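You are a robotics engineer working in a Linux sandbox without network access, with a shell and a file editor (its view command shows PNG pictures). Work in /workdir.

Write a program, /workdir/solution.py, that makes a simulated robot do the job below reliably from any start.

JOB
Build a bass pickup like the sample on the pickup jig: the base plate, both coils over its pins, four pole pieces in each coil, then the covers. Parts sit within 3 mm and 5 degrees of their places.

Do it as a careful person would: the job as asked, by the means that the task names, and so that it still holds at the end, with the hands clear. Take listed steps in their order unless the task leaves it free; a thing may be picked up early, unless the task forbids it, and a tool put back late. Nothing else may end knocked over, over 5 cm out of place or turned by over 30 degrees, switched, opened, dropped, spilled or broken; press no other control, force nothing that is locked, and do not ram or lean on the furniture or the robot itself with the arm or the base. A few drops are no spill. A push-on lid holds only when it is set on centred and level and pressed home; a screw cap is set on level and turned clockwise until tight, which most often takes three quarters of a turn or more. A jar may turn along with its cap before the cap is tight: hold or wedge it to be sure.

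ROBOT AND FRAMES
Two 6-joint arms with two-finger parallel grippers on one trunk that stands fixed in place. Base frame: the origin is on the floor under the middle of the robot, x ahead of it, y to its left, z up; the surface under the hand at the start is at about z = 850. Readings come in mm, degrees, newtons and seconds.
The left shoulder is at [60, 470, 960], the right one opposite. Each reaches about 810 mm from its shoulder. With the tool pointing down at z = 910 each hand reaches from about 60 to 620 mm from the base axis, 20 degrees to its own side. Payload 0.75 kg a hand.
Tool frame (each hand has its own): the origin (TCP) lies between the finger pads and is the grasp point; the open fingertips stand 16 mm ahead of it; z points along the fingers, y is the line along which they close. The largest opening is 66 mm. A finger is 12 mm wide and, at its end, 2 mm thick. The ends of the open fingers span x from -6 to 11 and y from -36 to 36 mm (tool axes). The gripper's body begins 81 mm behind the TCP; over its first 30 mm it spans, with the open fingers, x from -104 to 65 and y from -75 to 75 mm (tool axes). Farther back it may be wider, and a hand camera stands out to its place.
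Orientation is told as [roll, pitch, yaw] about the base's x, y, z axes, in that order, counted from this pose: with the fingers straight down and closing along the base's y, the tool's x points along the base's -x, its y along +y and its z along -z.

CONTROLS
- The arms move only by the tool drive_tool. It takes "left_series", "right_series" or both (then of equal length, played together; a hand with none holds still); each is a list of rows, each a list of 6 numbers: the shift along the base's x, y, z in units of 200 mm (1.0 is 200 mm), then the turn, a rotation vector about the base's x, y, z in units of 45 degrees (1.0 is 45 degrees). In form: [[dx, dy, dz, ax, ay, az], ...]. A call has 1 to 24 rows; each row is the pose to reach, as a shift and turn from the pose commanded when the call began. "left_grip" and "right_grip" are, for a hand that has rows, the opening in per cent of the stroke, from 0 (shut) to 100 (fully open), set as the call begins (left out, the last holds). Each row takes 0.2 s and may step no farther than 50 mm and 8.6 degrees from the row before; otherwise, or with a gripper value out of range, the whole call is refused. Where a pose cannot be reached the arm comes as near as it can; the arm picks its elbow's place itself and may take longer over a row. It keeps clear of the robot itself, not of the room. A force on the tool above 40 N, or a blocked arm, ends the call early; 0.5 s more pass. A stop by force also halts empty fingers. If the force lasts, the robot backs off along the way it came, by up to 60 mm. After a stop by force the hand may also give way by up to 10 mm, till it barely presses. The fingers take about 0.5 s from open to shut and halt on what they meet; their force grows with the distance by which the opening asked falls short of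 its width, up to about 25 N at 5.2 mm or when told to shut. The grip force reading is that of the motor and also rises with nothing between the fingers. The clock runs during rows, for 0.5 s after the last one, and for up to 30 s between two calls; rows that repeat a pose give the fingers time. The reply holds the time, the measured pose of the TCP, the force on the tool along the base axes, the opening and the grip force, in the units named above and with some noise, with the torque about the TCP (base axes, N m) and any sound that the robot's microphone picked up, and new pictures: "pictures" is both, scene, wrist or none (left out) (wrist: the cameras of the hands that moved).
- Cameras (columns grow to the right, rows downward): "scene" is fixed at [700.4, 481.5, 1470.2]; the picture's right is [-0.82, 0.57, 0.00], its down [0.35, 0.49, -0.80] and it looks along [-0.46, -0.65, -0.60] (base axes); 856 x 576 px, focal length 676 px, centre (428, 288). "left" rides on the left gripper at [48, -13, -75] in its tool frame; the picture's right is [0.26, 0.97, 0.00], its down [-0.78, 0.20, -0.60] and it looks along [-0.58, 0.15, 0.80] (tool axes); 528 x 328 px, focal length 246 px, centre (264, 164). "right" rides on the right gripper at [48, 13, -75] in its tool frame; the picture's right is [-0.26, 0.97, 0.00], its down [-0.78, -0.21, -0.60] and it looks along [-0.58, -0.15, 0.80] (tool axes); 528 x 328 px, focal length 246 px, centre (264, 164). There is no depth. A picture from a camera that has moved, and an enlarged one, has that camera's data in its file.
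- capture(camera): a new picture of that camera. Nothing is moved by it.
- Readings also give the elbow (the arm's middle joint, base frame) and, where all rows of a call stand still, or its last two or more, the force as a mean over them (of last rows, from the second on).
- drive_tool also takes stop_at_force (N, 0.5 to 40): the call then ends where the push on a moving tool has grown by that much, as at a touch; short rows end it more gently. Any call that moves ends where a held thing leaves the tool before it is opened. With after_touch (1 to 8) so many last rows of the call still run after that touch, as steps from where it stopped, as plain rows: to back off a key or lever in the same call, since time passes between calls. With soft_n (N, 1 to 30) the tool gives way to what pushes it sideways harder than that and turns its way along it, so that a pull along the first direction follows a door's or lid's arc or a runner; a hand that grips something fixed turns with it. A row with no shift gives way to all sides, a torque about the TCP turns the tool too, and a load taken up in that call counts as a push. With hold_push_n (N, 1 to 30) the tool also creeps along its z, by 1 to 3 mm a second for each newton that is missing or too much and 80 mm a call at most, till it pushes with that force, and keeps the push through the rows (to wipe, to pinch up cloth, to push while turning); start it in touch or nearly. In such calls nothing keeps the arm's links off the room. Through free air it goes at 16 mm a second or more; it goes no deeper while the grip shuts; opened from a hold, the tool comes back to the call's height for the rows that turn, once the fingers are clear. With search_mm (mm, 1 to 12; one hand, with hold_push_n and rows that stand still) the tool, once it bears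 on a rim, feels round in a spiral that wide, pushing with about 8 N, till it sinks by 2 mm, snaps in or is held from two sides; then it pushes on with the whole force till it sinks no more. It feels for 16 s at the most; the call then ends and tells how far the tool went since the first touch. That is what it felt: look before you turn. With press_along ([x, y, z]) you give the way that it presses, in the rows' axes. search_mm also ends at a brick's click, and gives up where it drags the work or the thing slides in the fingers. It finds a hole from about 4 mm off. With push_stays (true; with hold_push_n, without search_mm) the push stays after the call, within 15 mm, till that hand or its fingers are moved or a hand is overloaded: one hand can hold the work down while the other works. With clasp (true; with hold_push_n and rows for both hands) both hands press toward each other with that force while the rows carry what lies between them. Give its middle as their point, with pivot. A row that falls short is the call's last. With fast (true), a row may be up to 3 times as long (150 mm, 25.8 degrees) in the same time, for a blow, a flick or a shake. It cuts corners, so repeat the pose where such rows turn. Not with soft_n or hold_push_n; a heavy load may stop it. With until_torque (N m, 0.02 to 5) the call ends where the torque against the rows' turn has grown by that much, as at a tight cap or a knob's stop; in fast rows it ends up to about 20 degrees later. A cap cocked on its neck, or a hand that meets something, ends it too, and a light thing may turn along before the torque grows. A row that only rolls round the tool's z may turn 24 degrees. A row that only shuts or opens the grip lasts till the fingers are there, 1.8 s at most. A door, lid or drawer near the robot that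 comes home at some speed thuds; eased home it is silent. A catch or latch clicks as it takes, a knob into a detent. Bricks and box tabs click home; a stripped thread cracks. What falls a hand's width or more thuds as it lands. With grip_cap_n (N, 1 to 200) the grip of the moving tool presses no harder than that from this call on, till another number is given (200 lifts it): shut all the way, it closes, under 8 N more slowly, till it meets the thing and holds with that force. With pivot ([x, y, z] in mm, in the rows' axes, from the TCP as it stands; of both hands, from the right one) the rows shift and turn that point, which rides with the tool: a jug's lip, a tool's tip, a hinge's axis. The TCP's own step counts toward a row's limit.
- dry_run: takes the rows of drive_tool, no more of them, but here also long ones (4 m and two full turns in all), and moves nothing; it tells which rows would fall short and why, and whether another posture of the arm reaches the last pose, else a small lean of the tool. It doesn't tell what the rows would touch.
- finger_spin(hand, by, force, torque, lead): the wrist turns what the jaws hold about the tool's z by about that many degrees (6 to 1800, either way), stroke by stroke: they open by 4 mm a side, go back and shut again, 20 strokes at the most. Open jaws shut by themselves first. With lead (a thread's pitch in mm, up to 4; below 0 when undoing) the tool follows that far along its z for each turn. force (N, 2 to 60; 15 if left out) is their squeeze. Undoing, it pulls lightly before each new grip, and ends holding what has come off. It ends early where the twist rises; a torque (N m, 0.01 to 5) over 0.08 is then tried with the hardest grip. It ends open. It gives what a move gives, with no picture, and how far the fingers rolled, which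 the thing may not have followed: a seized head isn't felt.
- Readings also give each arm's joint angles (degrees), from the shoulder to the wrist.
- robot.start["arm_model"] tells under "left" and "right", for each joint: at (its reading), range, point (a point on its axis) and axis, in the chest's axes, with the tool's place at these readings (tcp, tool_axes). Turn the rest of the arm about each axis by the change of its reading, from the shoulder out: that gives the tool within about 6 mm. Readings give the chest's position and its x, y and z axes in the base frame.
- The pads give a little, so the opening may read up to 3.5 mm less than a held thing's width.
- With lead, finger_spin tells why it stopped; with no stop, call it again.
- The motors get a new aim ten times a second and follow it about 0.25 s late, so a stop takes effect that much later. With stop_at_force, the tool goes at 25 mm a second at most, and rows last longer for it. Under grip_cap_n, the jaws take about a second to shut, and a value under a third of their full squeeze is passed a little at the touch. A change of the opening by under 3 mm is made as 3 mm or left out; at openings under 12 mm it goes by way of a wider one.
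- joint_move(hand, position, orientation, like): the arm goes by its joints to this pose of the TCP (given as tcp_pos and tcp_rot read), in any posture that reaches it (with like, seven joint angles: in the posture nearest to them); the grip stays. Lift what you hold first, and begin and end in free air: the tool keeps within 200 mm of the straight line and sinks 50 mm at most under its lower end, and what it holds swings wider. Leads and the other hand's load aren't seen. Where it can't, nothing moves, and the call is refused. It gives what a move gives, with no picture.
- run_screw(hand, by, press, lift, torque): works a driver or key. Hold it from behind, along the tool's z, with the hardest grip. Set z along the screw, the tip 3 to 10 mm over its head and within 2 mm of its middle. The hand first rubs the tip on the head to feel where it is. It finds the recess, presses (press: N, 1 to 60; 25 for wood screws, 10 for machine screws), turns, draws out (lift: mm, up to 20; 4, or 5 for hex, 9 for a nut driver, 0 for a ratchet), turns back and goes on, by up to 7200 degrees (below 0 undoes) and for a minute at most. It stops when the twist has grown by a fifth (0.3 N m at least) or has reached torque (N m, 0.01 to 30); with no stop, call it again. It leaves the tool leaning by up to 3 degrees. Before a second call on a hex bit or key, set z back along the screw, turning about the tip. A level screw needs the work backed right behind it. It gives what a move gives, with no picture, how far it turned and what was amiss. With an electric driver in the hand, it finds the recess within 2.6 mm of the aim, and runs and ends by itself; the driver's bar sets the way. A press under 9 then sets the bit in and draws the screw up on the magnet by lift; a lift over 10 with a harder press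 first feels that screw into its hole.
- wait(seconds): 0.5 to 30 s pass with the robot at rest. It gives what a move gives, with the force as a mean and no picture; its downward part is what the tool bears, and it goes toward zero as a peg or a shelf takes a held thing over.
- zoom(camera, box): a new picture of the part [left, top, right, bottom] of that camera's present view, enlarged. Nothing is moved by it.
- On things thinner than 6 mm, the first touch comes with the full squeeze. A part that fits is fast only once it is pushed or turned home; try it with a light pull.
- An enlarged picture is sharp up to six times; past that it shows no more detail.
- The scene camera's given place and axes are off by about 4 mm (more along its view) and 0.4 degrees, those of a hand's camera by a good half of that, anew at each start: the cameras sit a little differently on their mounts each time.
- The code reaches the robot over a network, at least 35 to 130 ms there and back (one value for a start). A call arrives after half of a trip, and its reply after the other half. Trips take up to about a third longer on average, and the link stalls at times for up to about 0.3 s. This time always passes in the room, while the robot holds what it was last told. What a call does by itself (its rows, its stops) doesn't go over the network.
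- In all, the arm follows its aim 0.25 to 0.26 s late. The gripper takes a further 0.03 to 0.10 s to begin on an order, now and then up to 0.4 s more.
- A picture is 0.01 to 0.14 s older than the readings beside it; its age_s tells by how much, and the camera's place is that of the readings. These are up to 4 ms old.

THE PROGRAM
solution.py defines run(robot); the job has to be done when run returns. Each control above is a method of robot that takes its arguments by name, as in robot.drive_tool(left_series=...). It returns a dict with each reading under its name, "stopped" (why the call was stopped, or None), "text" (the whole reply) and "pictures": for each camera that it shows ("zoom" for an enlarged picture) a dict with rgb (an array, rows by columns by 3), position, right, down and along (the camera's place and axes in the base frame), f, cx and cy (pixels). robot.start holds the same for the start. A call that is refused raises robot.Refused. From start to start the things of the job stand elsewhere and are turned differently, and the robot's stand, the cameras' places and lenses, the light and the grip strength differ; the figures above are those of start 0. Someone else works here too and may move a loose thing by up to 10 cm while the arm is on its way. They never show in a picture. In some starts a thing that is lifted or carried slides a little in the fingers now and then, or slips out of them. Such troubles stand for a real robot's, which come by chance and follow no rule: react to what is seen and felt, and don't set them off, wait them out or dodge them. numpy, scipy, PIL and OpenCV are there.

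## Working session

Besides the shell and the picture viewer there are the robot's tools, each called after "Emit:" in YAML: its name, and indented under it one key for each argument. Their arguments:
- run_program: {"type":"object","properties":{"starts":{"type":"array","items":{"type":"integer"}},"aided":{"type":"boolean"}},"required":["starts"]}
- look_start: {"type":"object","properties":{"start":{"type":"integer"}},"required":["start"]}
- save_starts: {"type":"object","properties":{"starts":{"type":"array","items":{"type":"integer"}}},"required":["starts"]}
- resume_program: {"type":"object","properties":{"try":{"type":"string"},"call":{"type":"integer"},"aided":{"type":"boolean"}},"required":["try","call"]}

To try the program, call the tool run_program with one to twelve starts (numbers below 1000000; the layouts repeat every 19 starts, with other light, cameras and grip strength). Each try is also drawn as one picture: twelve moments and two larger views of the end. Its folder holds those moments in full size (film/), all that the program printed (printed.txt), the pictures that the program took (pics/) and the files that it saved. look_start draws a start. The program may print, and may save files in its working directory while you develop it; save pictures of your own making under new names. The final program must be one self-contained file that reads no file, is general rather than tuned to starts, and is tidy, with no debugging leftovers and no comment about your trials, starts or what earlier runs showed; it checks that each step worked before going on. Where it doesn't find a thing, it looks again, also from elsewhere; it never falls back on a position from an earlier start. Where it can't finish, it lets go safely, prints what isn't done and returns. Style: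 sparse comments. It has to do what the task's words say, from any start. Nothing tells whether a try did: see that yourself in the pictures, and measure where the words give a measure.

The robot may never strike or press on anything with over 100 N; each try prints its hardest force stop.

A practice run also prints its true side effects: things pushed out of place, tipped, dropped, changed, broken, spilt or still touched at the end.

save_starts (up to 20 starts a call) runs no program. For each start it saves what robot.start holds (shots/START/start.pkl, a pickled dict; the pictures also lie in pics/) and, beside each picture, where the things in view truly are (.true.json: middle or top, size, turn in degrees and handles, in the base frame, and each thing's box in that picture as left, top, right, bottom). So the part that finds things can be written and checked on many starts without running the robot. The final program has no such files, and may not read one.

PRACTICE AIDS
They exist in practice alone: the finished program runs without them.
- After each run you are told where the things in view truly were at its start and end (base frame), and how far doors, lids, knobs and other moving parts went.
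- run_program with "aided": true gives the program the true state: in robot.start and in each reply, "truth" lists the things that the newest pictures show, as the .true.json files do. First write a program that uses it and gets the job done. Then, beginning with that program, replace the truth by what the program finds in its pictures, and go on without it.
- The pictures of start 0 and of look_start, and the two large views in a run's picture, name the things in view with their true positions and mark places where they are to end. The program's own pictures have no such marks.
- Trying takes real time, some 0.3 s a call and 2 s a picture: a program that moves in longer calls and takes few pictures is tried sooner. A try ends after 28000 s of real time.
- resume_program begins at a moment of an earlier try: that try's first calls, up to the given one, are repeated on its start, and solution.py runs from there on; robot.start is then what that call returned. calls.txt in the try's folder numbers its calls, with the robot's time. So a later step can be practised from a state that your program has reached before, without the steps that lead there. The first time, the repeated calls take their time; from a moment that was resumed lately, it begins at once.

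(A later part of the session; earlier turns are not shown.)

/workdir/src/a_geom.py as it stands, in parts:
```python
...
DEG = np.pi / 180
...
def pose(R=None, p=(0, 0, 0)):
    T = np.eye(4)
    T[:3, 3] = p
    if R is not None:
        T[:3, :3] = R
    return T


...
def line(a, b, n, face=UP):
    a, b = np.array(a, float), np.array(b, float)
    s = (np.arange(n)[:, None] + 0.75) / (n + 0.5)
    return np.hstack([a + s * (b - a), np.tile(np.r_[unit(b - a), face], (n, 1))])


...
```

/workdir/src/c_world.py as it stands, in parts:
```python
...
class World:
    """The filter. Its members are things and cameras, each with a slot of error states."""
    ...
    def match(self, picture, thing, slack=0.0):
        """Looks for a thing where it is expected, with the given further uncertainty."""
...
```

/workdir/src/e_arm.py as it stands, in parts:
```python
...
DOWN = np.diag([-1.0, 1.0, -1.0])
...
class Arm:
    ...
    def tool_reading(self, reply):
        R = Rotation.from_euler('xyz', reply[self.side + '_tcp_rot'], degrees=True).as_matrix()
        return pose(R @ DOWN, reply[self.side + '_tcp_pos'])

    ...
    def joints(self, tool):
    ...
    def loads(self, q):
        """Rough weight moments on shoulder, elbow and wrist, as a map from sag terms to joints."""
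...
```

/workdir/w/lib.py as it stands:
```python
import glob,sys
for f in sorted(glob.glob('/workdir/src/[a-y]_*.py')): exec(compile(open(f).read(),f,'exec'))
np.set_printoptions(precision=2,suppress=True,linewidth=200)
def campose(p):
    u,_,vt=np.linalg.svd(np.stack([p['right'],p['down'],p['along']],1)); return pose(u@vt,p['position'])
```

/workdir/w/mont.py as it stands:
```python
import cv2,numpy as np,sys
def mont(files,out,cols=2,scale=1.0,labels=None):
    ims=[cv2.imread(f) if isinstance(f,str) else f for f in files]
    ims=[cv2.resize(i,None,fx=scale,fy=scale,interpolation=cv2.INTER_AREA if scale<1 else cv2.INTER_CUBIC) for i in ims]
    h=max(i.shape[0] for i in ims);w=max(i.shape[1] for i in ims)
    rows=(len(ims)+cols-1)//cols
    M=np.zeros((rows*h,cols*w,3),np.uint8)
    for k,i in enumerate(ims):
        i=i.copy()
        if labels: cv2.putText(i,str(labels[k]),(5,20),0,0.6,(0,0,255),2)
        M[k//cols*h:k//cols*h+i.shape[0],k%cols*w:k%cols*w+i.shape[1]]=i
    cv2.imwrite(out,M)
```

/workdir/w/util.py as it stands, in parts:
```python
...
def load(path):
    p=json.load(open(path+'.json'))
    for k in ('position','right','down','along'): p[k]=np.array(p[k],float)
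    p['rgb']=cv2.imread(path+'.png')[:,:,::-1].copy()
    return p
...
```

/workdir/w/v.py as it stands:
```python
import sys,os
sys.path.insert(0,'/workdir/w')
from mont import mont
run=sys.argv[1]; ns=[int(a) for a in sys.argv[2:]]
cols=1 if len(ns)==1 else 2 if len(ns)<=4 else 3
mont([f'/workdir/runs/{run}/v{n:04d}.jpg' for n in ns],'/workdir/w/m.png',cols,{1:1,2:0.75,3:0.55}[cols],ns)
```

```bash
cd /workdir/runs/009_start0; python3 /workdir/w/v.py 009_start0 207 212 222 278 282 292 507 521 546; python3 - <<'E'
import pickle,numpy as np,re
L=pickle.load(open('log.pkl','rb'))
T={int(m.group(1)):l for l in open('trace.txt') for m in [re.match(r'\[(\d+) .*in hand',l)] if m}
for n,l in T.items():
    name,kw,r=L[n]
    for s in ('right','left'):
        p=np.array(r.get(s+'_tcp_pos',L[n-1][2][s+'_tcp_pos']))
        c=[t for t in r.get('truth',[]) if np.linalg.norm(np.array(t['centre'])-p)<50 and t['centre'][2]>884]
        if c:
            t=max(c,key=lambda t:t['centre'][2]); print(l.strip()[:100],'|',t['name'][:11],(np.array(t['centre'])-p).round(1),t['tilt'],t['foot_top_z'])
E
```

```text
[64 72s]    in hand q 0.52 [ 23.9 -16.8  -0.3] yaw 0.3 tilt 0.1 change [-0.1  0.2  0.4] | base plate [ 16.4  20.8 -10. ] 0 [896.0, 905.0]
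[69 76s]    in hand q 0.57 [ 25.2 -17.4   1.5] yaw 0.1 tilt 0.5 change [ 1.3 -0.6  1.7] | base plate [ 16.3  20.3 -10.3] 0 [883.0, 892.0]
[76 82s]    in hand q 0.56 [ 25.2 -17.7   0.7] yaw 0.0 tilt 1.2 change [-0.  -0.3 -0.8] | base plate [15.7 20.4 -8.3] 4 [890.0, 906.0]
[80 85s]    in hand q 0.59 [ 25.1 -17.6   0.4] yaw 0.0 tilt 1.5 change [-0.1  0.1 -0.3] | base plate [16.  20.4 -8.7] 4 [881.0, 898.0]
[87 91s]    in hand q 0.56 [ 25.  -17.7   0.1] yaw 0.1 tilt 2.0 change [-0.  -0.  -0.3] | base plate [15.5 20.7 -7.9] 4 [889.0, 906.0]
[92 96s]    in hand q 0.57 [ 24.9 -17.6  -0. ] yaw 0.1 tilt 2.4 change [-0.1  0.  -0.1] | base plate [15.1 20.5 -8.2] 3 [883.0, 899.0]
[126 126s]    in hand q 0.59 [ 0.4 -0.   7.9] yaw -179.8 tilt 0.3 change [ 0.6 -0.   3. ] | pickup coil [ -0.7  -2.9 -16.6] 0 [892.0, 906.0]
[130 129s]    in hand q 0.59 [ 0.3 -0.   7.9] yaw -179.9 tilt 0.5 change [-0.1  0.  -0. ] | pickup coil [ -1.   -3.2 -16.7] 0 [883.0, 897.0]
[138 135s]    in hand q 0.58 [ 0.4 -0.   7.8] yaw 179.9 tilt 1.3 change [ 0.1  0.  -0.1] | pickup coil [ -0.2  -2.9 -16.2] 1 [888.0, 903.0]
[142 139s]    in hand q 0.58 [ 0.4 -0.1  7.7] yaw 179.9 tilt 1.6 change [ 0.  -0.1 -0.1] | pickup coil [ -1.   -2.6 -17.1] 1 [882.0, 897.0]
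[173 168s]    in hand q 0.60 [ 0.1 -0.   4.5] yaw 179.9 tilt 0.2 change [ 0.1 -0.  -0.3] | pickup coil [ -0.1  -3.3 -12.9] 0 [895.0, 909.0]
[177 172s]    in hand q 0.59 [ 0.2 -0.1  4.4] yaw 179.9 tilt 0.4 change [ 0.1 -0.1 -0.2] | pickup coil [ -0.4  -3.3 -13.8] 0 [882.0, 897.0]
[207 200s]    in hand q 0.41 [-0.6  0.1  9.6] yaw 180.0 tilt 0.3 change [0.5 0.1 0.2] | pole piece [ -1.2  -2.  -15.9] 0 [905.0, 924.0]
[212 204s]    in hand q 0.42 [-0.7  0.1  9.6] yaw 180.0 tilt 0.6 change [-0.1  0.   0. ] | pole piece [ -0.5  -3.2 -15.9] 0 [891.0, 910.0]
[242 234s]    in hand q 0.42 [0.2 0.1 8.4] yaw -180.0 tilt 5.9 change [0.2 0.1 0.1] | pole piece [ -0.9  -5.  -14.7] 0 [904.0, 923.0]
[246 237s]    in hand q 0.41 [0.1 0.2 8.3] yaw 180.0 tilt 6.0 change [-0.1  0.2 -0.1] | pole piece [ -1.2  -5.5 -14.6] 0 [891.0, 910.0]
[278 268s]    in hand q 0.45 [0.2 0.1 9.1] yaw -180.0 tilt 0.2 change [-0.1  0.1  0. ] | pole piece [ -0.5  -2.7 -15.4] 0 [905.0, 924.0]
[282 271s]    in hand q 0.46 [ 1.3 -0.   9.5] yaw -180.0 tilt 7.6 change [ 1.1 -0.2  0.4] | pole piece [ -0.7  -3.9 -15.9] 0 [891.0, 910.0]
[292 280s]    in hand q 0.44 [0.  0.1 7.6] yaw 180.0 tilt 0.7 change [-1.3  0.1 -1.9] | pole piece [ -0.1  -1.6 -13.3] 9 [901.0, 921.0]
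[297 284s]    in hand q 0.35 [-0.1  0.1  7.6] yaw 180.0 tilt 1.5 change [-0.1 -0.   0. ] | pole piece [ -0.9  -3.3 -13.2] 0 [892.0, 911.0]
[366 351s]    in hand q 0.41 [ 0.3  0.1 10.9] yaw 180.0 tilt 0.2 change [-0.   0.1  0. ] | pole piece [ -0.4  -2.9 -16.8] 0 [904.0, 923.0]
[371 355s]    in hand q 0.42 [ 0.2  0.1 10.9] yaw 180.0 tilt 0.5 change [-0.1  0.1  0. ] | pole piece [ -1.3  -3.5 -17.4] 0 [891.0, 910.0]
[436 417s]    in hand q 0.53 [ 0.9  0.1 12.7] yaw 180.0 tilt 0.1 change [-0.   0.1 -0. ] | pole piece [ -1.  -4. -19.] 0 [903.0, 922.0]
[441 421s]    in hand q 0.45 [ 0.8  0.2 12.7] yaw 180.0 tilt 0.1 change [-0.1  0.1 -0.1] | pole piece [ -0.5  -4.2 -18.3] 0 [891.0, 910.0]
[503 481s]    in hand q 0.41 [ 0.2  0.1 10.5] yaw 180.0 tilt 0.2 change [-0.1  0.1 -0. ] | pole piece [ -0.6  -3.4 -16.8] 0 [904.0, 923.0]
[507 485s]    in hand q 0.42 [ 0.8 -0.1 11. ] yaw -179.9 tilt 6.3 change [ 0.6 -0.1  0.4] | pole piece [ -1.1  -3.  -17. ] 0 [891.0, 910.0]
[517 493s]    in hand q 0.32 [1.1 0.  8.9] yaw -180.0 tilt 2.2 change [ 0.3  0.1 -2.1] | pole piece [ -0.2  -2.  -14. ] 12 [901.0, 922.0]
[521 496s]    in hand q 0.44 [ 2.5 -0.1  8.1] yaw -179.9 tilt 6.4 change [ 1.4 -0.1 -0.7] | pole piece [  0.   -2.7 -14.2] 8 [891.0, 911.0]
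[529 503s]    in hand q 0.25 [2.2 0.1 7.8] yaw -179.9 tilt 7.2 change [-0.3  0.3 -0.3] | pole piece [  0.3  -1.7 -11.9] 13 [900.0, 921.0]
[534 507s]    in hand q 0.28 [2.2 0.2 7.7] yaw -179.9 tilt 7.4 change [ 0.  0. -0.] | pole piece [ -0.2  -2.  -12.1] 13 [892.0, 913.0]
[541 513s]    in hand q 0.27 [2.2 0.2 7.7] yaw -179.9 tilt 7.4 change [-0.  0. -0.] | pole piece [  0.1  -2.3 -11.9] 14 [901.0, 922.0]
[546 517s]    in hand q 0.39 [1.9 0.1 7.6] yaw -179.9 tilt 6.8 change [-0.3 -0.1 -0.1] | pole piece [ -0.4  -1.8 -11.4] 13 [892.0, 913.0]
[555 525s]    in hand q 0.33 [2.1 0.  6.3] yaw -179.9 tilt 4.3 change [ 0.2 -0.  -1.3] | pole piece [  0.3  -2.1 -11.7] 13 [900.0, 921.0]
```

View /workdir/w/m.png

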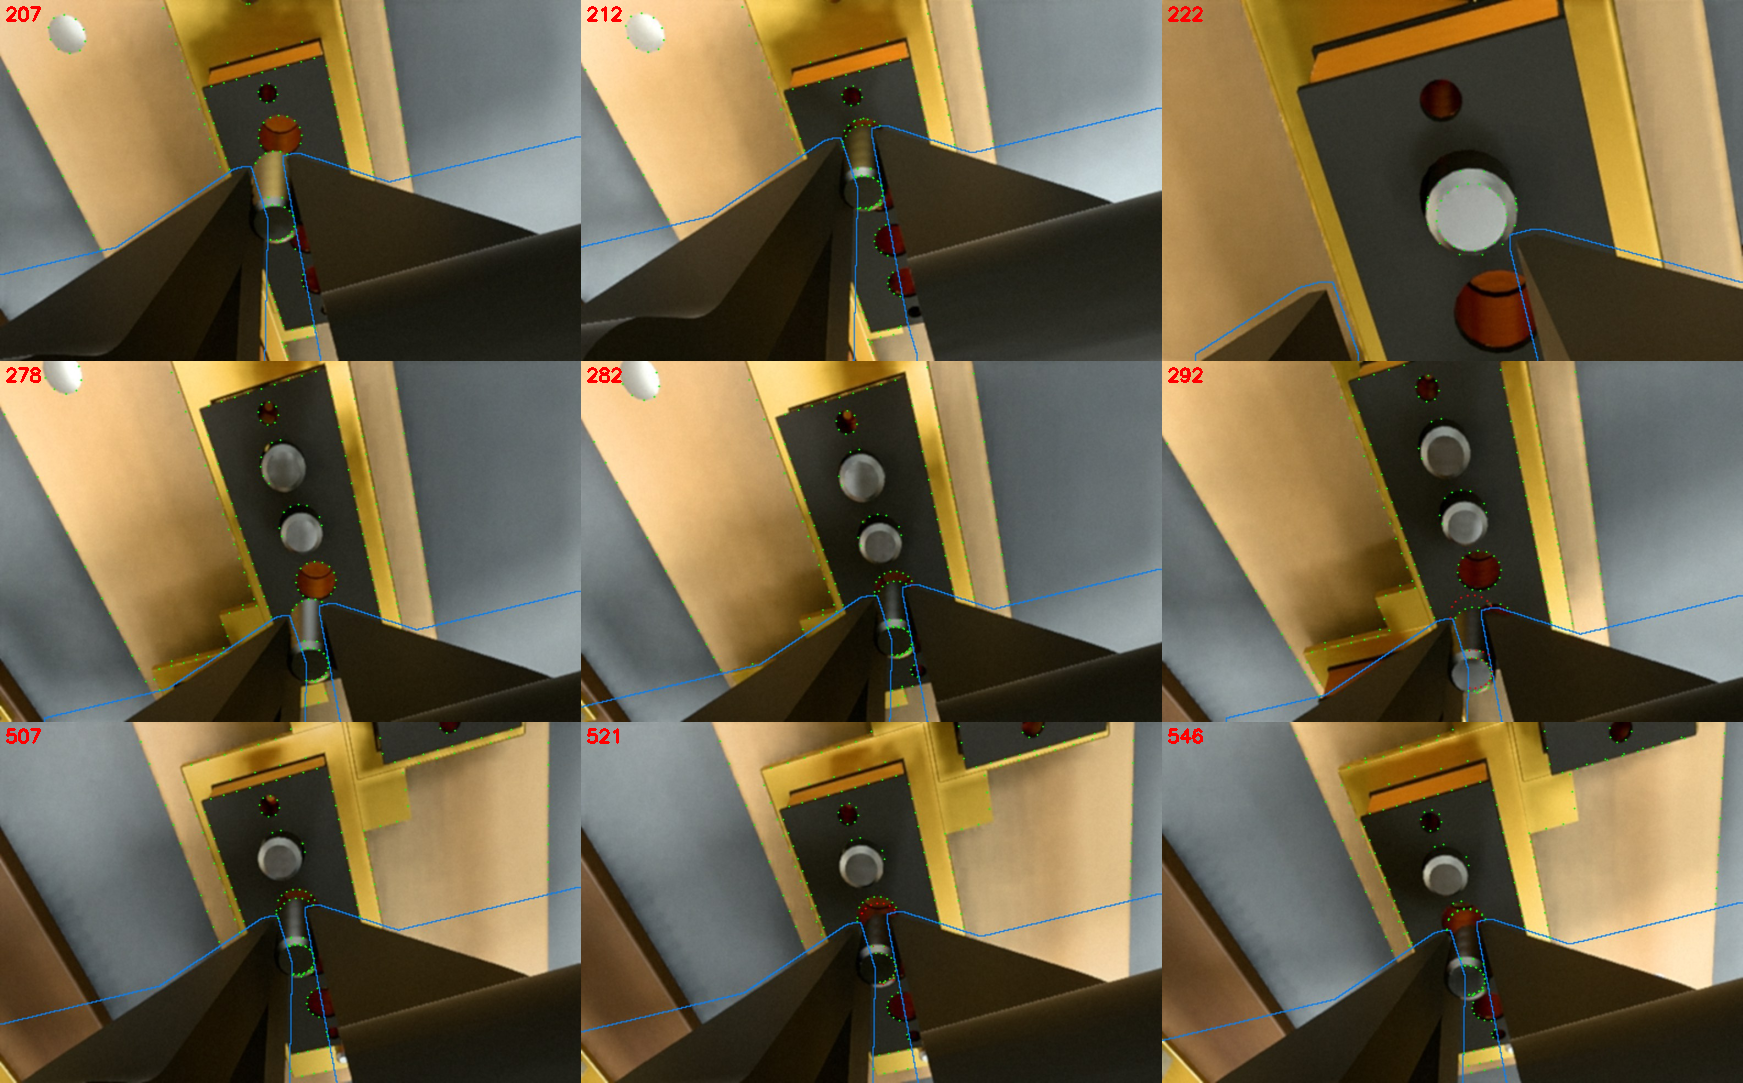

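```bash
cd /workdir/w; cat > lag.py <<'E'
from lib import *
import pickle
class R: pass
def moves(run):
    L=pickle.load(open(f'/workdir/runs/{run}/log.pkl','rb')); r=R(); r.start=dict(L[0][2]); r.start['pictures']=r.start['cams']
    arms={s:Arm(r,World(),s) for s in ('left','right')}; out={'left':[],'right':[]}
    for n,(name,kw,rep) in enumerate(L[1:],1):
        if 'left_tcp_pos' not in rep: continue
        for s,a in arms.items():
            q=a.joints(a.tool_reading(rep))
            if name=='joint_move' and kw['hand']==s:
                c=a.joints(pose(Rotation.from_euler('xyz',kw['orientation'],degrees=True).as_matrix()@DOWN,kw['position']))
                out[s].append(np.r_[n,a.q/DEG,c/DEG,q/DEG,a.loads(q)[[1,2,4],[0,1,2]],rep[s+'_force']])
            a.q=q
    return {s:np.array(v) for s,v in out.items()}
if __name__=='__main__':
    import matplotlib; matplotlib.use('Agg'); import matplotlib.pyplot as plt
E
python3 -c "import matplotlib" ; cat > plot.py <<'E'
import cv2,numpy as np
def scatter(series,title,w=420,h=300,xl=None,yl=None):
    im=np.full((h,w,3),255,np.uint8); X=np.concatenate([s[0] for s in series]); Y=np.concatenate([s[1] for s in series])
    xl=xl or (X.min(),X.max()+1e-6); yl=yl or (np.percentile(Y,0.5),np.percentile(Y,99.5)+1e-6)
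    f=lambda x,y:(int(40+(x-xl[0])/(xl[1]-xl[0])*(w-50)),int(h-20-(y-yl[0])/(yl[1]-yl[0])*(h-40)))
    for t in np.linspace(*yl,5): cv2.line(im,f(xl[0],t),f(xl[1],t),(220,220,220)); cv2.putText(im,'%.2f'%t,(0,f(0,t)[1]),0,0.35,(0,0,0))
    for t in np.linspace(*xl,5): cv2.putText(im,'%.2f'%t,(f(t,0)[0]-15,h-5),0,0.35,(0,0,0))
    for x,y,c in series:
        for a,b in zip(x,y): cv2.circle(im,f(a,b),2,c,-1)
    cv2.putText(im,title,(50,14),0,0.45,(0,0,0)); return im
E
cat > t7.py <<'E'
from lag import *
from plot import scatter
from mont import mont
ims=[]
for run,s in (('009_start0','right'),('009_start0','left'),('009_start9','left')):
    D=moves(run)[s]; q0,c,q=D[:,1:7],D[:,7:13],D[:,13:19]
    for j in (0,1,2,4):
        d=q[:,j]-q0[:,j]; e=c[:,j]-q[:,j]; x=D[:,19+{0:0,1:0,2:1,4:2}[j]]; big=np.abs(q-q0).max(1)>8
        ims.append(scatter([(x[m],e[m],col) for m,col in (((d>.1)&~big,(0,0,255)),((d<-.1)&~big,(255,0,0)),((d>.1)&big,(0,170,255)),((d<-.1)&big,(255,200,0)),(abs(d)<=.1,(0,170,0)))],f'{run} {s} j{j}'))
mont(ims,'m.png',4)
E
python3 t7.py
```

```text
Traceback (most recent call last):
  File "<string>", line 1, in <module>
    import matplotlib
ModuleNotFoundError: No module named 'matplotlib'
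```

View /workdir/w/m.png

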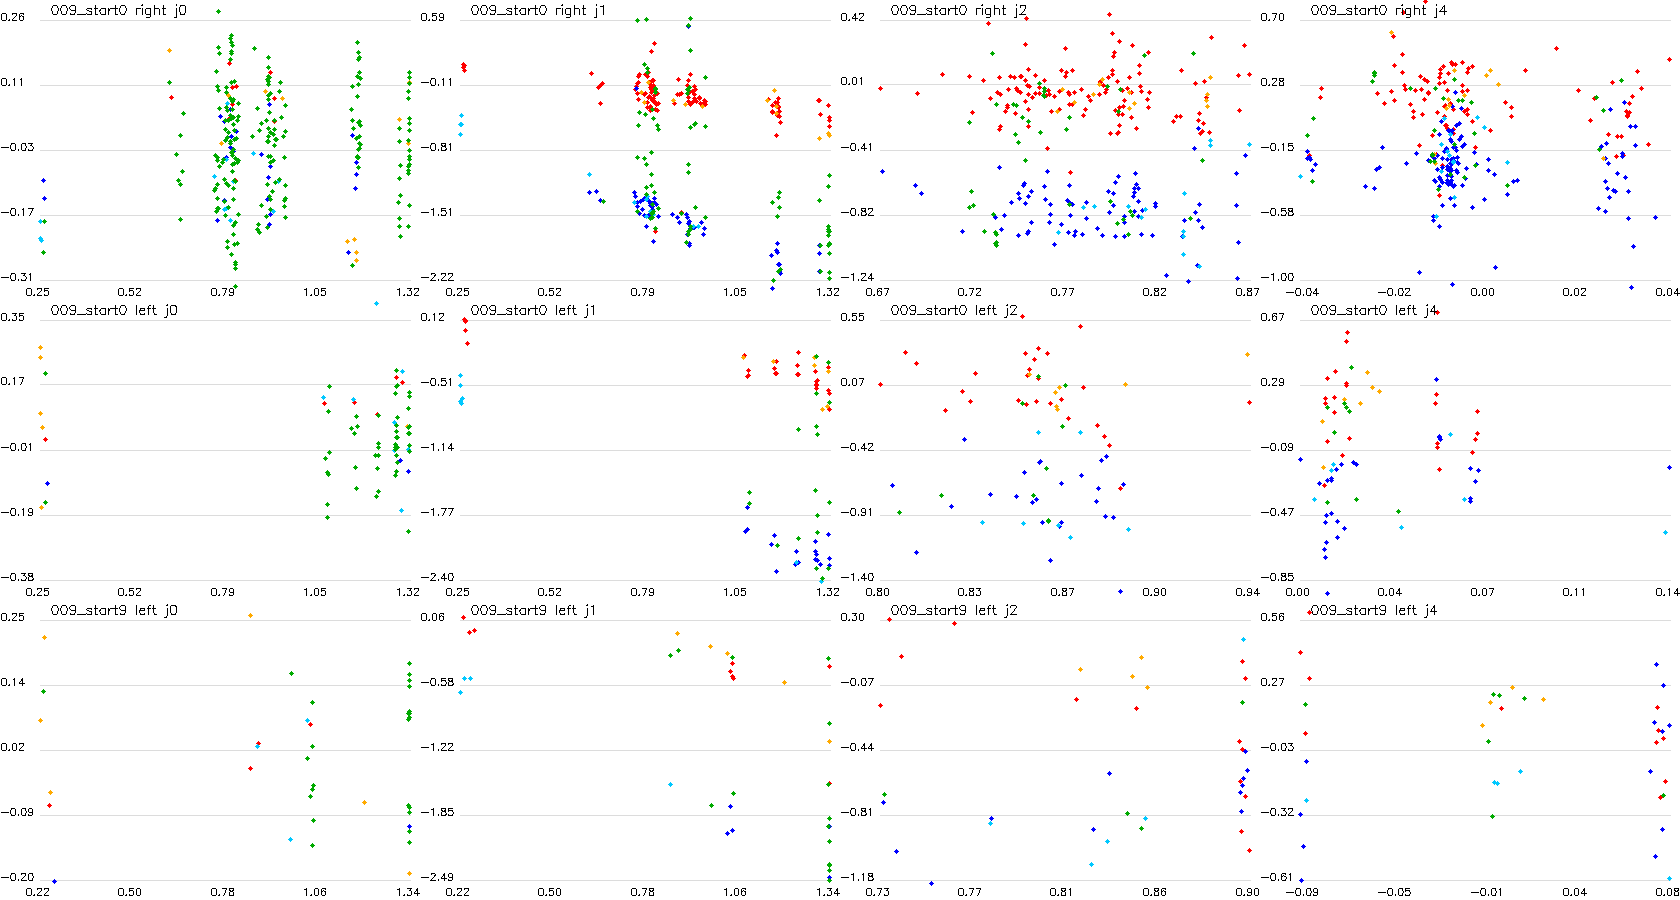

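```bash
cd /workdir; ls -lt w | head -50; for r in 002_start8 003_start0 004_start4 005_start0 006_start0 007_start0 008_start0; do echo "== $r"; ls runs/$r; cut -c1-60 runs/$r/calls.txt | awk '{print $3,$4}' | sort | uniq -c | sort -rn | head -4; done; head -c 1500 runs/005_start0/calls.txt
```

```text
total 27600
-rw-r--r-- 1 agent agent   58262 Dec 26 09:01 m.png
-rw-r--r-- 1 agent agent     561 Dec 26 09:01 t7.py
-rw-r--r-- 1 agent agent     766 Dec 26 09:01 plot.py
-rw-r--r-- 1 agent agent     897 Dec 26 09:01 lag.py
-rw-r--r-- 1 agent agent     277 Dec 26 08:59 v.py
-rw-r--r-- 1 agent agent    1854 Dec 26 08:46 o2.txt
-rw-r--r-- 1 agent agent    1920 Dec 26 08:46 o1.txt
-rw-r--r-- 1 agent agent    1940 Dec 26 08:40 t6.py
-rwxr-xr-x 1 agent agent     221 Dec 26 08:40 build.sh
-rw-r--r-- 1 agent agent  562887 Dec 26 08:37 m0.png
-rw-r--r-- 1 agent agent     868 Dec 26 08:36 t5.py
-rw-r--r-- 1 agent agent    2012 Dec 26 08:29 t3.py
-rw-r--r-- 1 agent agent     630 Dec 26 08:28 t4.py
-rw-r--r-- 1 agent agent     989 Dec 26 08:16 t2.py
-rw-r--r-- 1 agent agent    1284 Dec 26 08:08 t1.py
-rw-r--r-- 1 agent agent     292 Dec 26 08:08 lib.py
-rw-r--r-- 1 agent agent    1457 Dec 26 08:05 st.py
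-rw-r--r-- 1 agent agent     347 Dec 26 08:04 sv3.py
-rw-r--r-- 1 agent agent    1151 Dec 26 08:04 sv2.py
-rw-r--r-- 1 agent agent    1236 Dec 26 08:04 sv.py
-rw-r--r-- 1 agent agent    3377 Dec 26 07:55 fing.py
-rw-r--r-- 1 agent agent 4155429 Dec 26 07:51 m1.png
-rw-r--r-- 1 agent agent     819 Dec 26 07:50 fr4.py
-rw-r--r-- 1 agent agent    1106 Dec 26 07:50 fr3.py
-rw-r--r-- 1 agent agent    1034 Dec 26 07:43 fr2.py
-rw-r--r-- 1 agent agent    1270 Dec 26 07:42 fr.py
-rw-r--r-- 1 agent agent    1928 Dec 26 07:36 cal3.py
-rw-r--r-- 1 agent agent  305196 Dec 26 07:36 cal2.pkl
-rw-r--r-- 1 agent agent 3273253 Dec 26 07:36 003_start3.png
-rw-r--r-- 1 agent agent 3383630 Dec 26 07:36 003_start0.png
-rw-r--r-- 1 agent agent    1222 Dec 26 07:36 cal2.py
-rw-r--r-- 1 agent agent 2542705 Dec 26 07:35 dim_holder.png
-rw-r--r-- 1 agent agent 2705213 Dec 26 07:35 dim_jig.png
-rw-r--r-- 1 agent agent 2323958 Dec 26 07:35 dim_plate.png
-rw-r--r-- 1 agent agent 2255130 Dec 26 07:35 dim_cover.png
-rw-r--r-- 1 agent agent 2097526 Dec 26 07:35 dim_coil.png
-rw-r--r-- 1 agent agent    3972 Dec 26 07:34 dims.py
-rw-r--r-- 1 agent agent    5454 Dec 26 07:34 vis0.py
-rw-r--r-- 1 agent agent     930 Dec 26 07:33 util.py
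-rw-r--r-- 1 agent agent   21936 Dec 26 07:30 cal1.pkl
-rw-r--r-- 1 agent agent    1405 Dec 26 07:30 cal1.py
-rw-r--r-- 1 agent agent    1188 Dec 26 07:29 kin.py
-rw-r--r-- 1 agent agent    2353 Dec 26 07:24 explib.py
-rw-r--r-- 1 agent agent 4410789 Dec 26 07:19 m2.png
-rw-r--r-- 1 agent agent     627 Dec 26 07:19 mont.py
== 002_start8
calls.txt
film
film.png
pics
printed.txt
solution.py
     14 s zoom
     10 s drive_tool
      1 s capture
== 003_start0
calls.txt
film
film.png
log.pkl
pics
printed.txt
solution.py
    164 s drive_tool
      3 s wait
== 004_start4
calls.txt
film
film.png
log.pkl
pics
printed.txt
solution.py
     27 s drive_tool
     24 s zoom
      1 s capture
== 005_start0
calls.txt
film
film.png
log.pkl
pics
printed.txt
solution.py
    172 s drive_tool
      1 s joint_move
      1 s dry_run
== 006_start0
calls.txt
film
film.png
pics
printed.txt
solution.py
    107 s drive_tool
      7 s joint_move
== 007_start0
calls.txt
film
film.png
log.pkl
pics
printed.txt
solution.py
    104 s joint_move
      1 s drive_tool
      1 s capture
== 008_start0
calls.txt
film
film.png
pics
printed.txt
servo.pkl
solution.py
     76 s joint_move
     36 s wait
      7 s zoom
      1 s capture
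1 3.2 s drive_tool
2 5.5 s drive_tool
3 6.3 s drive_tool
4 7.1 s drive_tool
5 8.4 s drive_tool
6 9.2 s drive_tool
7 10.0 s drive_tool
8 11.2 s drive_tool
9 12.1 s drive_tool
10 12.9 s drive_tool
11 14.2 s drive_tool
12 15.0 s drive_tool
13 15.9 s drive_tool
14 17.1 s drive_tool
15 17.9 s drive_tool
16 18.8 s drive_tool
17 20.0 s drive_tool
18 20.9 s drive_tool
19 21.7 s drive_tool
20 22.9 s drive_tool
21 23.8 s drive_tool
22 24.6 s drive_tool
23 25.9 s drive_tool
24 26.7 s drive_tool
25 27.5 s drive_tool
26 28.8 s drive_tool
27 29.6 s drive_tool
28 30.4 s drive_tool
29 31.7 s drive_tool
30 32.5 s drive_tool
31 33.4 s drive_tool
32 34.6 s drive_tool
33 35.4 s drive_tool
34 36.2 s drive_tool
35 37.5 s drive_tool
36 38.5 s drive_tool
37 39.3 s drive_tool
38 40.5 s drive_tool
39 41.4 s drive_tool
40 42.2 s drive_tool
41 43.4 s drive_tool
42 44.3 s drive_tool
43 45.1 s drive_tool
44 46.4 s drive_tool
45 47.2 s drive_tool
46 48.0 s drive_tool
47 49.3 s drive_tool
48 50.1 s drive_tool
49 51.0 s drive_tool
50 52.3 s drive_tool
51 53.1 s drive_tool
52 53.9 s drive_tool
53 55.2 s drive_tool
54 56.0 s drive_tool
55 56.8 s drive_tool
56 58.1 s drive_tool
57 58.9 s drive_tool
58 59.8 s drive_tool
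59 61.0 s drive_tool
60 61.9 s drive_tool
61 62.8 s drive_tool
62 64.0 s drive_tool
63 64.9 s drive_tool
64 65.7 s drive_tool
65 67.0 s drive_tool
66 67.8 s drive_tool
67 68.6 s drive_tool
68 69.9 s drive_tool
69 70.7 s drive_tool
70 71.5 s drive_tool
71 72.8 s drive_tool
72 73.6 s drive_tool
73 
```

```bash
cd /workdir; tail -45 runs/006_start0/solution.py; cut -c1-200 runs/006_start0/printed.txt | head -120; cat w/sv3.py; tail -25 runs/007_start0/solution.py
```

```text
        r=s.r.drive_tool(pictures=pics,**kw)
        s.P[h]=np.array(P,float); s.R[h]=R
        if 'out of reach' in r['text'] or r['stopped']: print('!!',s.n+1,tag,r['stopped'],[l for l in r['text'].split('\n') if 'reach' in l])
        return s.rec(tag,r,hand=h)
    def zoom(s,cam,box,tag=''): return s.rec(tag,s.r.zoom(camera=cam,box=[int(b) for b in box]))
    def save(s): pickle.dump(s.log,open('log.pkl','wb'))
UP=np.hypot(300,60); BEND=np.arctan2(60,300)
def Rx(a): c,s=np.cos(a),np.sin(a); return np.array([[1,0,0],[0,c,-s],[0,s,c]])
def Ry(a): c,s=np.cos(a),np.sin(a); return np.array([[c,0,s],[0,1,0],[-s,0,c]])
def Rz_(a): c,s=np.cos(a),np.sin(a); return np.array([[c,-s,0],[s,c,0],[0,0,1]])
# q: heading, shoulder, elbow, forearm roll, wrist pitch, wrist roll
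def fk(h,q,full=False):
    A=Rz_(q[0]); B=A@Ry(q[1]); el=SH[h]+B@[60,0,300.]
    C=B@Ry(q[2]); w=el+C@[0,0,300.]
    D=C@Rz_(q[3]); E=D@Ry(q[4]); F=E@Rz_(q[5])
    P=w+F[:,2]*199.7
    if full: return P,F,np.array([SH[h],SH[h],el,w,w,w]),np.array([A[:,2],A[:,1],A[:,1],C[:,2],D[:,1],F[:,2]])
    return P,F
def ik(h,P,R):
    w=P-R[:,2]*199.7-SH[h]
    q0=np.arctan2(w[1],w[0]); r=np.hypot(w[0],w[1]); d=np.linalg.norm(w)
    a=np.arccos(np.clip((UP**2+d*d-300**2)/(2*UP*d),-1,1)); b=np.arccos(np.clip((d*d-UP**2-300**2)/(2*UP*300),-1,1))
    q1=np.arctan2(r,w[2])-a-BEND; q2=b+BEND
    M=(Rz_(q0)@Ry(q1+q2)).T@R
    q3=np.arctan2(M[1,2],M[0,2]); q4=np.arccos(M[2,2]); q5=np.arctan2(M[2,1],-M[2,0])
    return np.array([q0,q1,q2,q3,q4,q5])
def run(robot):
    e=Ex(robot); h='right'
    P0=np.array([380,-235,950.]); R=orient(h,P0,90,5)
    e.go(h,P0,R)
    def show(tag,r): print(tag,r['t'],np.round(np.array(r[h+'_tcp_pos'])-P0,1),r[h+'_tcp_rot'],r[h+'_joint angles'],r[h+'_force'])
    z=[0.]*6
    for i in range(8): show('zero',robot.drive_tool(right_series=[z],pictures='none'))
    for i in range(8): show('tiny',robot.drive_tool(right_series=[[0,0,(-1)**i*1e-4,0,0,0]],pictures='none'))
    for i in range(6): show('zero12',robot.drive_tool(right_series=[z]*12,pictures='none'))
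    for mode,kw,n,hold in (('plain',{},1,0),('hold',{},1,3),('slow',{},6,0),('stop',{'stop_at_force':30},2,0),('fast',{'fast':True},1,0)):
        for i in range(7):
            robot.drive_tool(right_series=[[0,0,.1,0,0,0]],pictures='none')
            show(mode,robot.drive_tool(right_series=[[0,0,-.1*(k+1)/n,0,0,0] for k in range(n)]+[[0,0,-.1,0,0,0]]*hold,pictures='none',**kw))
    for i in range(7):
        show('one',robot.drive_tool(right_series=[[0,0,.05,0,0,0],[0,0,.1,0,0,0],[0,0,.1,0,0,0],[0,0,.05,0,0,0],z],pictures='none'))
    o=list(Rot.from_matrix(R@R0.T).as_euler('xyz',degrees=True))
    for i in range(7):
        robot.drive_tool(right_series=[[0,0,.1,0,0,0]],pictures='none')
        show('jm',robot.joint_move(hand=h,position=list(P0),orientation=o))
zero 4.1 [-2.4 -1.8  3.1] [-3.4, -2.7, 90.2] [36.2, 7.0, 0.0, 102.1, 0.2, 66.5, -54.0] [-0.6, -0.5, 0.8]
zero 4.9 [-2.3 -1.8  2.9] [-3.4, -2.7, 90.2] [36.2, 7.0, 0.0, 102.1, 0.2, 66.5, -54.0] [-0.2, -0.6, 1.5]
zero 5.8 [-2.4 -1.9  2.8] [-3.4, -2.7, 90.2] [36.2, 7.0, 0.0, 102.2, 0.2, 66.5, -54.1] [0.6, -0.7, 2.6]
zero 6.6 [-2.4 -1.9  2.7] [-3.3, -2.7, 90.2] [36.2, 7.0, 0.0, 102.2, 0.2, 66.5, -54.1] [-1.5, -0.4, 1.3]
zero 7.5 [-2.4 -1.9  2.5] [-3.3, -2.7, 90.2] [36.2, 7.0, 0.0, 102.2, 0.2, 66.5, -54.1] [-1.1, -0.7, 1.7]
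zero 8.3 [-2.4 -2.   2.4] [-3.3, -2.7, 90.2] [36.2, 7.1, 0.0, 102.2, 0.2, 66.5, -54.1] [-0.1, 0.0, 1.7]
zero 9.1 [-2.4 -2.   2.1] [-3.3, -2.7, 90.2] [36.2, 7.1, 0.0, 102.2, 0.2, 66.5, -54.1] [-0.7, 0.0, 2.4]
zero 9.9 [-2.4 -2.1  2. ] [-3.3, -2.7, 90.2] [36.2, 7.1, 0.0, 102.2, 0.2, 66.5, -54.1] [-0.8, 0.0, 1.1]
tiny 10.8 [-2.4 -2.1  1.9] [-3.3, -2.7, 90.2] [36.2, 7.1, 0.0, 102.2, 0.2, 66.5, -54.1] [-0.7, -0.2, 0.8]
tiny 11.6 [-2.4 -2.1  1.8] [-3.2, -2.7, 90.2] [36.2, 7.1, 0.0, 102.2, 0.2, 66.5, -54.1] [-1.5, -0.5, 1.0]
tiny 12.4 [-2.5 -2.2  1.7] [-3.2, -2.7, 90.2] [36.2, 7.1, 0.0, 102.2, 0.2, 66.5, -54.1] [-0.9, -0.7, 0.9]
tiny 13.3 [-2.5 -2.2  1.6] [-3.2, -2.6, 90.2] [36.2, 7.1, 0.0, 102.2, 0.2, 66.5, -54.1] [-1.0, 0.1, 1.0]
tiny 14.1 [-2.5 -2.   1.7] [-3.2, -2.6, 90.2] [36.2, 7.1, 0.0, 102.2, 0.2, 66.5, -54.1] [-0.9, -0.6, 1.6]
tiny 14.9 [-2.5 -2.   1.7] [-3.2, -2.6, 90.2] [36.1, 7.1, 0.0, 102.3, 0.2, 66.5, -54.1] [-0.6, -1.2, 0.8]
tiny 15.8 [-2.5 -2.   1.6] [-3.2, -2.6, 90.1] [36.1, 7.1, 0.0, 102.3, 0.2, 66.5, -54.1] [-1.2, -0.5, 0.1]
tiny 16.6 [-2.5 -2.   1.6] [-3.2, -2.6, 90.1] [36.1, 7.1, 0.0, 102.3, 0.2, 66.5, -54.1] [-0.8, -1.5, -0.1]
zero12 19.6 [-2.5 -2.1  1.4] [-3.2, -2.6, 90.1] [36.1, 7.2, 0.0, 102.3, 0.2, 66.5, -54.1] [-2.3, -1.3, 0.6]
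zero12 22.7 [-2.5 -2.1  1.2] [-3.1, -2.6, 90.1] [36.1, 7.2, 0.0, 102.3, 0.3, 66.5, -54.1] [-1.4, -0.7, 0.9]
zero12 25.7 [-2.4 -2.3  0.9] [-3.1, -2.6, 90.1] [36.1, 7.2, 0.0, 102.3, 0.3, 66.5, -54.1] [-1.1, -0.1, 0.1]
zero12 28.8 [-2.3 -2.3  0.7] [-3.1, -2.6, 90.1] [36.1, 7.2, 0.0, 102.3, 0.3, 66.5, -54.1] [-0.9, 0.0, 1.3]
zero12 31.8 [-2.3 -2.4  0.6] [-3.1, -2.6, 90.1] [36.1, 7.2, 0.0, 102.3, 0.3, 66.5, -54.1] [-0.3, -0.4, -0.2]
zero12 34.9 [-2.3 -2.4  0.5] [-3.1, -2.6, 90.1] [36.1, 7.3, 0.0, 102.3, 0.3, 66.5, -54.1] [-0.8, -0.1, 0.5]
plain 36.5 [-2.5 -2.4  1.7] [-3.1, -2.6, 90.1] [36.1, 7.1, 0.0, 102.2, 0.3, 66.6, -54.1] [1.1, 0.6, 1.5]
plain 38.3 [-2.8 -2.7  2.3] [-3.1, -2.6, 90.1] [36.1, 7.1, 0.0, 102.2, 0.3, 66.8, -54.1] [1.1, 0.6, 2.1]
plain 40.0 [-1.9 -1.9  3.4] [-3.3, -2.8, 90.1] [36.1, 7.0, 0.0, 102.0, 0.3, 66.7, -54.1] [0.6, -0.4, 2.1]
plain 41.7 [-1.  -1.1  1.4] [-3.3, -2.7, 90.2] [36.1, 7.4, 0.0, 101.9, 0.3, 66.4, -54.1] [0.7, -0.7, 3.4]
plain 43.3 [-2.3 -2.2 -0.1] [-2.9, -2.5, 90.1] [36.1, 7.4, 0.0, 102.2, 0.3, 66.6, -54.1] [1.8, 2.1, 1.2]
plain 45.0 [-1.5 -3.1  3.3] [-3.3, -2.8, 90.1] [35.9, 7.0, 0.0, 102.1, 0.3, 66.6, -54.3] [-0.6, 0.6, 0.9]
plain 46.6 [-0.7 -2.   4.7] [-3.3, -2.8, 90.2] [35.9, 7.1, 0.0, 101.6, 0.3, 67.0, -54.3] [-0.6, 0.5, 2.0]
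hold 48.9 [ 0.7 -1.6  4.8] [-3.3, -2.8, 90.2] [35.9, 7.4, 0.0, 101.3, 0.3, 67.1, -54.3] [-0.6, 1.0, 2.7]
hold 51.2 [ 1.2 -1.2  4.8] [-3.3, -2.8, 90.2] [35.9, 7.5, 0.0, 101.1, 0.3, 67.2, -54.3] [0.5, 0.3, 2.1]
hold 53.5 [-0.7 -2.4  1.9] [-3.0, -2.6, 90.1] [35.9, 7.4, 0.0, 101.7, 0.3, 66.9, -54.3] [1.1, 1.0, 0.9]
hold 55.7 [-1.7 -2.5  1.8] [-3.0, -2.6, 90.2] [36.0, 7.3, 0.0, 101.9, 0.3, 66.8, -54.2] [2.0, 1.1, 1.7]
hold 58.0 [-1.6 -1.7  3.3] [-3.3, -2.8, 90.2] [36.1, 7.1, 0.0, 102.0, 0.3, 66.6, -54.2] [0.1, 0.6, 2.3]
hold 60.3 [-2.1 -1.8  2.8] [-3.2, -2.7, 90.2] [36.1, 7.1, 0.0, 102.1, 0.3, 66.6, -54.1] [0.2, 0.2, 1.7]
hold 62.5 [-2.6 -2.   2.7] [-3.1, -2.7, 90.2] [36.1, 7.1, 0.0, 102.1, 0.3, 66.8, -54.1] [1.0, 1.0, 1.4]
slow 65.2 [-1.4 -1.2  5.7] [-3.3, -2.8, 90.2] [36.1, 7.0, 0.0, 101.5, 0.3, 67.1, -54.1] [0.4, -0.3, 2.4]
slow 67.9 [-1.7 -1.5  3.7] [-3.2, -2.7, 90.2] [36.1, 7.1, 0.0, 101.8, 0.3, 66.9, -54.1] [1.0, -0.6, 2.1]
slow 70.6 [-1.4 -1.1  4. ] [-3.3, -2.8, 90.2] [36.1, 7.2, 0.0, 101.7, 0.3, 66.9, -54.1] [0.0, 0.4, 1.8]
slow 73.3 [-1.3 -1.4  4.2] [-3.2, -2.7, 90.1] [36.1, 7.2, 0.0, 101.6, 0.3, 67.0, -54.1] [1.3, 0.9, 2.6]
slow 76.0 [-1.4 -1.4  4.4] [-3.2, -2.7, 90.2] [36.1, 7.2, 0.0, 101.6, 0.3, 67.0, -54.1] [0.8, 0.4, 1.7]
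slow 78.7 [-1.3 -1.4  4.7] [-3.3, -2.8, 90.2] [36.1, 7.1, 0.0, 101.6, 0.3, 67.0, -54.1] [-0.2, 0.8, 2.2]
slow 81.3 [-0.6 -0.5  4. ] [-3.3, -2.8, 90.2] [36.1, 7.3, 0.0, 101.5, 0.3, 66.9, -54.1] [0.4, 0.4, 2.2]
stop 83.6 [-2.8 -1.4  4.2] [-3.2, -2.7, 90.2] [36.2, 7.0, 0.0, 101.9, 0.3, 66.9, -54.0] [1.1, 0.4, 1.7]
stop 85.8 [-3.1 -2.5  4.8] [-3.2, -2.7, 90.2] [36.1, 6.8, 0.0, 102.1, 0.3, 67.0, -54.1] [1.0, 0.6, 1.5]
stop 88.3 [-0.8 -2.2  6. ] [-3.3, -2.8, 90.2] [36.0, 7.0, 0.0, 101.5, 0.3, 67.2, -54.3] [0.0, 0.7, 1.6]
stop 90.5 [-0.6 -1.8  5. ] [-3.3, -2.8, 90.2] [36.0, 7.1, 0.0, 101.5, 0.3, 67.1, -54.3] [-0.3, 1.3, 2.5]
stop 92.8 [-0.5 -1.5  4.3] [-3.3, -2.8, 90.2] [36.0, 7.2, 0.0, 101.5, 0.3, 66.9, -54.2] [0.3, -1.0, 2.7]
stop 95.1 [-2.  -2.3  2.2] [-3.1, -2.6, 90.1] [36.0, 7.2, 0.0, 101.9, 0.3, 66.8, -54.2] [1.6, 1.1, 2.0]
stop 97.3 [-1.6 -0.8  3.3] [-3.3, -2.8, 90.1] [36.2, 7.2, 0.0, 101.8, 0.3, 66.7, -54.0] [0.2, -1.5, 2.8]
fast 99.0 [-2.7 -1.6  1.2] [-3.1, -2.7, 90.2] [36.2, 7.2, 0.0, 102.2, 0.3, 66.6, -54.0] [1.2, 1.1, 1.7]
fast 100.7 [-1.3 -0.7  4.7] [-3.3, -2.8, 90.1] [36.2, 7.2, 0.0, 101.5, 0.3, 67.0, -54.1] [-0.2, 0.0, 2.7]
fast 102.4 [-2.1 -1.4  4.7] [-3.1, -2.7, 90.1] [36.2, 7.1, 0.0, 101.7, 0.3, 67.1, -54.1] [0.5, 0.4, 1.8]
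fast 104.0 [-1.9 -0.5  6.7] [-3.3, -2.8, 90.1] [36.3, 7.0, 0.0, 101.4, 0.3, 67.3, -54.0] [0.1, -0.2, 2.9]
fast 105.7 [-1.   0.4  4.3] [-3.3, -2.8, 90.1] [36.3, 7.4, 0.0, 101.4, 0.3, 67.0, -54.0] [0.1, -0.8, 1.9]
fast 107.4 [-0.8 -0.8  3.9] [-3.2, -2.7, 90.1] [36.1, 7.4, 0.0, 101.5, 0.3, 67.0, -54.1] [-0.7, 0.7, 1.9]
fast 109.1 [-0.5 -0.4  4.7] [-3.2, -2.8, 90.1] [36.1, 7.3, 0.0, 101.3, 0.3, 67.1, -54.1] [-0.1, 0.5, 2.4]
one 110.7 [-1.6 -1.4  2.7] [-3.1, -2.7, 90.1] [36.1, 7.3, 0.0, 101.8, 0.3, 66.9, -54.1] [0.6, 0.8, 2.3]
one 112.3 [-0.2 -0.3  4.1] [-3.3, -2.8, 90.1] [36.1, 7.4, 0.0, 101.3, 0.3, 67.0, -54.1] [0.1, 0.4, 3.2]
one 114.0 [-1.2 -1.4  2.9] [-3.2, -2.7, 90.1] [36.1, 7.3, 0.0, 101.7, 0.3, 66.8, -54.1] [0.8, -0.7, 2.6]
one 115.6 [-1.3 -1.   3.1] [-3.2, -2.7, 90.2] [36.1, 7.3, 0.0, 101.7, 0.3, 66.9, -54.1] [1.0, -0.2, 1.7]
one 117.2 [-1.5 -1.1  3.8] [-3.1, -2.7, 90.2] [36.2, 7.3, 0.0, 101.6, 0.3, 67.1, -54.1] [1.3, 1.4, 1.8]
one 118.9 [-2.6 -1.7  3.6] [-3.0, -2.6, 90.2] [36.2, 7.2, 0.0, 101.8, 0.3, 67.2, -54.1] [1.9, 1.7, 1.6]
one 120.5 [-1.5 -1.2  4.4] [-3.3, -2.8, 90.2] [36.2, 7.1, 0.0, 101.7, 0.3, 67.0, -54.1] [0.9, -0.3, 1.9]
jm 122.3 [-0.9 -1.2 -1.6] [-3.5, -2.7, 90.2] [36.2, 7.5, 0.0, 102.4, 0.1, 65.7, -54.0] [-0.3, 0.3, 1.5]
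jm 124.0 [-1.  -1.2 -1.6] [-3.5, -2.7, 90.2] [36.2, 7.5, 0.0, 102.4, 0.1, 65.7, -54.0] [0.2, -0.3, 1.7]
jm 125.8 [-1.2 -1.3 -1.6] [-3.5, -2.7, 90.2] [36.2, 7.5, 0.0, 102.4, 0.1, 65.7, -54.0] [0.9, 0.3, 1.9]
jm 127.5 [-1.  -1.3 -2.2] [-3.5, -2.7, 90.2] [36.2, 7.5, 0.0, 102.5, 0.1, 65.7, -54.0] [0.4, -0.4, 1.9]
jm 129.3 [-0.6 -1.  -1.5] [-3.5, -2.7, 90.2] [36.2, 7.6, 0.0, 102.3, 0.1, 65.8, -54.0] [0.7, -0.6, 2.4]
jm 131.0 [-1.  -1.2 -2.4] [-3.4, -2.6, 90.2] [36.2, 7.6, 0.0, 102.4, 0.1, 65.7, -54.0] [0.7, 0.1, 2.1]
jm 132.7 [-0.9 -1.1 -1.9] [-3.5, -2.7, 90.2] [36.2, 7.5, 0.0, 102.4, 0.1, 65.7, -54.0] [0.5, -0.1, 1.8]
import pickle,glob,numpy as np
np.set_printoptions(precision=1,suppress=True,linewidth=200)
for f in sorted(glob.glob('../runs/008_*/servo.pkl'))[:4]:
    l=pickle.load(open(f,'rb'))
    for i,d in enumerate(l):
        if d['dt']>6: print(f[8:20],i,d['h'],d['tag'],d['dt'],np.degrees(d['q0']),np.degrees(d['q']),d['text'][:60].replace('\n',' '))
        except robot.Refused as ex:
            print('refused',tag,P,ex); return
        e.P[h],e.R[h]=np.array(P,float),R
        return e.rec(tag,r)
    P=jig+[0,0,75]; R=orient(h,P,90,10)
    r=jm(P,R,'first'); print(r['t'],r[h+'_tcp_pos'],r[h+'_tcp_rot'],P)
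    q0=ik(h,P,R)
    band=np.radians([.2,.7,.45,.2,.2,.15])
    for i in range(90):
        q=ik(h,np.array(e.last[h+'_tcp_pos']),rpy(e.last[h+'_tcp_rot']))
        s=np.where(rng.uniform(-1,1,6)>(q-q0)/np.radians(1.0),1,-1)
        qc=q+s*(band*0.7+np.radians(rng.uniform(0,1,6)**1.5*1.0))-np.radians([0,.1,0,0,.2,0])
        jm(*fk(h,qc),'s0')
    print(e.last['t'])
    t=min(T['pickup coil'],key=lambda t:np.linalg.norm(np.array(t['centre'])-SH[h]))
    c=np.array(t['centre']); R=Rz((t['yaw']+60)%180-60)@R0
    for z in (960,910,890,880,875,870,866,880):
        r=jm([c[0],c[1],z],R,'coil')
        if r: print(z,r['t'],r[h+'_tcp_pos'],r[h+'_force'],r['stopped'])
    r=robot.drive_tool(right_series=[[0]*6],right_grip=0,pictures='wrist'); print(r['t'],r[h+'_tcp_pos'],r[h+'_grip_width'],r[h+'_grip_force'])
    for z in (884,900,884,880,876):
        r=jm([c[0],c[1],z],R,'coil')
        if r: print(z,r['t'],r[h+'_tcp_pos'],r[h+'_force'],r['stopped'],r[h+'_grip_width'])
        if z==900: robot.capture(camera=h)
    e.save()
```

```bash
cd /workdir/runs/009_start0; ls v*.jpg | tr '\n' ' ' | cut -c1-1200; ls film; python3 - <<'E'
import cv2,numpy as np,sys
sys.path.insert(0,'/workdir/w')
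from mont import mont
a=cv2.imread('v0013.jpg'); print(a.shape)
import glob
f=sorted(glob.glob('film/*'))
b=cv2.imread(f[5]); print(b.shape)
mont([a[940:1300,1040:1460],cv2.resize(b[310:430,345:485],None,fx=3,fy=3,interpolation=cv2.INTER_CUBIC),cv2.resize(cv2.imread('v0020.jpg'),None,fx=.55,fy=.55),cv2.resize(cv2.imread('v0028.jpg'),None,fx=.55,fy=.55)],'/workdir/w/m.png',2,1.3)
E
```

```text
v0013.jpg v0018.jpg v0020.jpg v0024.jpg v0028.jpg v0035.jpg v0037.jpg v0041.jpg v0045.jpg v0050.jpg v0053.jpg v0064.jpg v0069.jpg v0076.jpg v0080.jpg v0087.jpg v0092.jpg v0105.jpg v0111.jpg v0114.jpg v0126.jpg v0130.jpg v0138.jpg v0142.jpg v0152.jpg v0157.jpg v0160.jpg v0173.jpg v0177.jpg v0186.jpg v0192.jpg v0195.jpg v0207.jpg v0212.jpg v0222.jpg v0227.jpg v0230.jpg v0242.jpg v0246.jpg v0258.jpg v0263.jpg v0266.jpg v0278.jpg v0282.jpg v0292.jpg v0297.jpg v0310.jpg v0317.jpg v0320.jpg v0332.jpg v0343.jpg v0351.jpg v0354.jpg v0366.jpg v0371.jpg v0380.jpg v0387.jpg v0390.jpg v0403.jpg v0413.jpg v0421.jpg v0424.jpg v0436.jpg v0441.jpg v0450.jpg v0457.jpg v0460.jpg v0471.jpg v0481.jpg v0489.jpg v0492.jpg v0503.jpg v0507.jpg v0517.jpg v0521.jpg v0529.jpg v0534.jpg v0541.jpg v0546.jpg v0555.jpg 
00_0s.png
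01_28s.png
02_53s.png
03_85s.png
04_108s.png
05_134s.png
06_168s.png
07_209s.png
08_260s.png
09_356s.png
10_438s.png
11_525s.png
(1728, 2568, 3)
(400, 640, 3)
```

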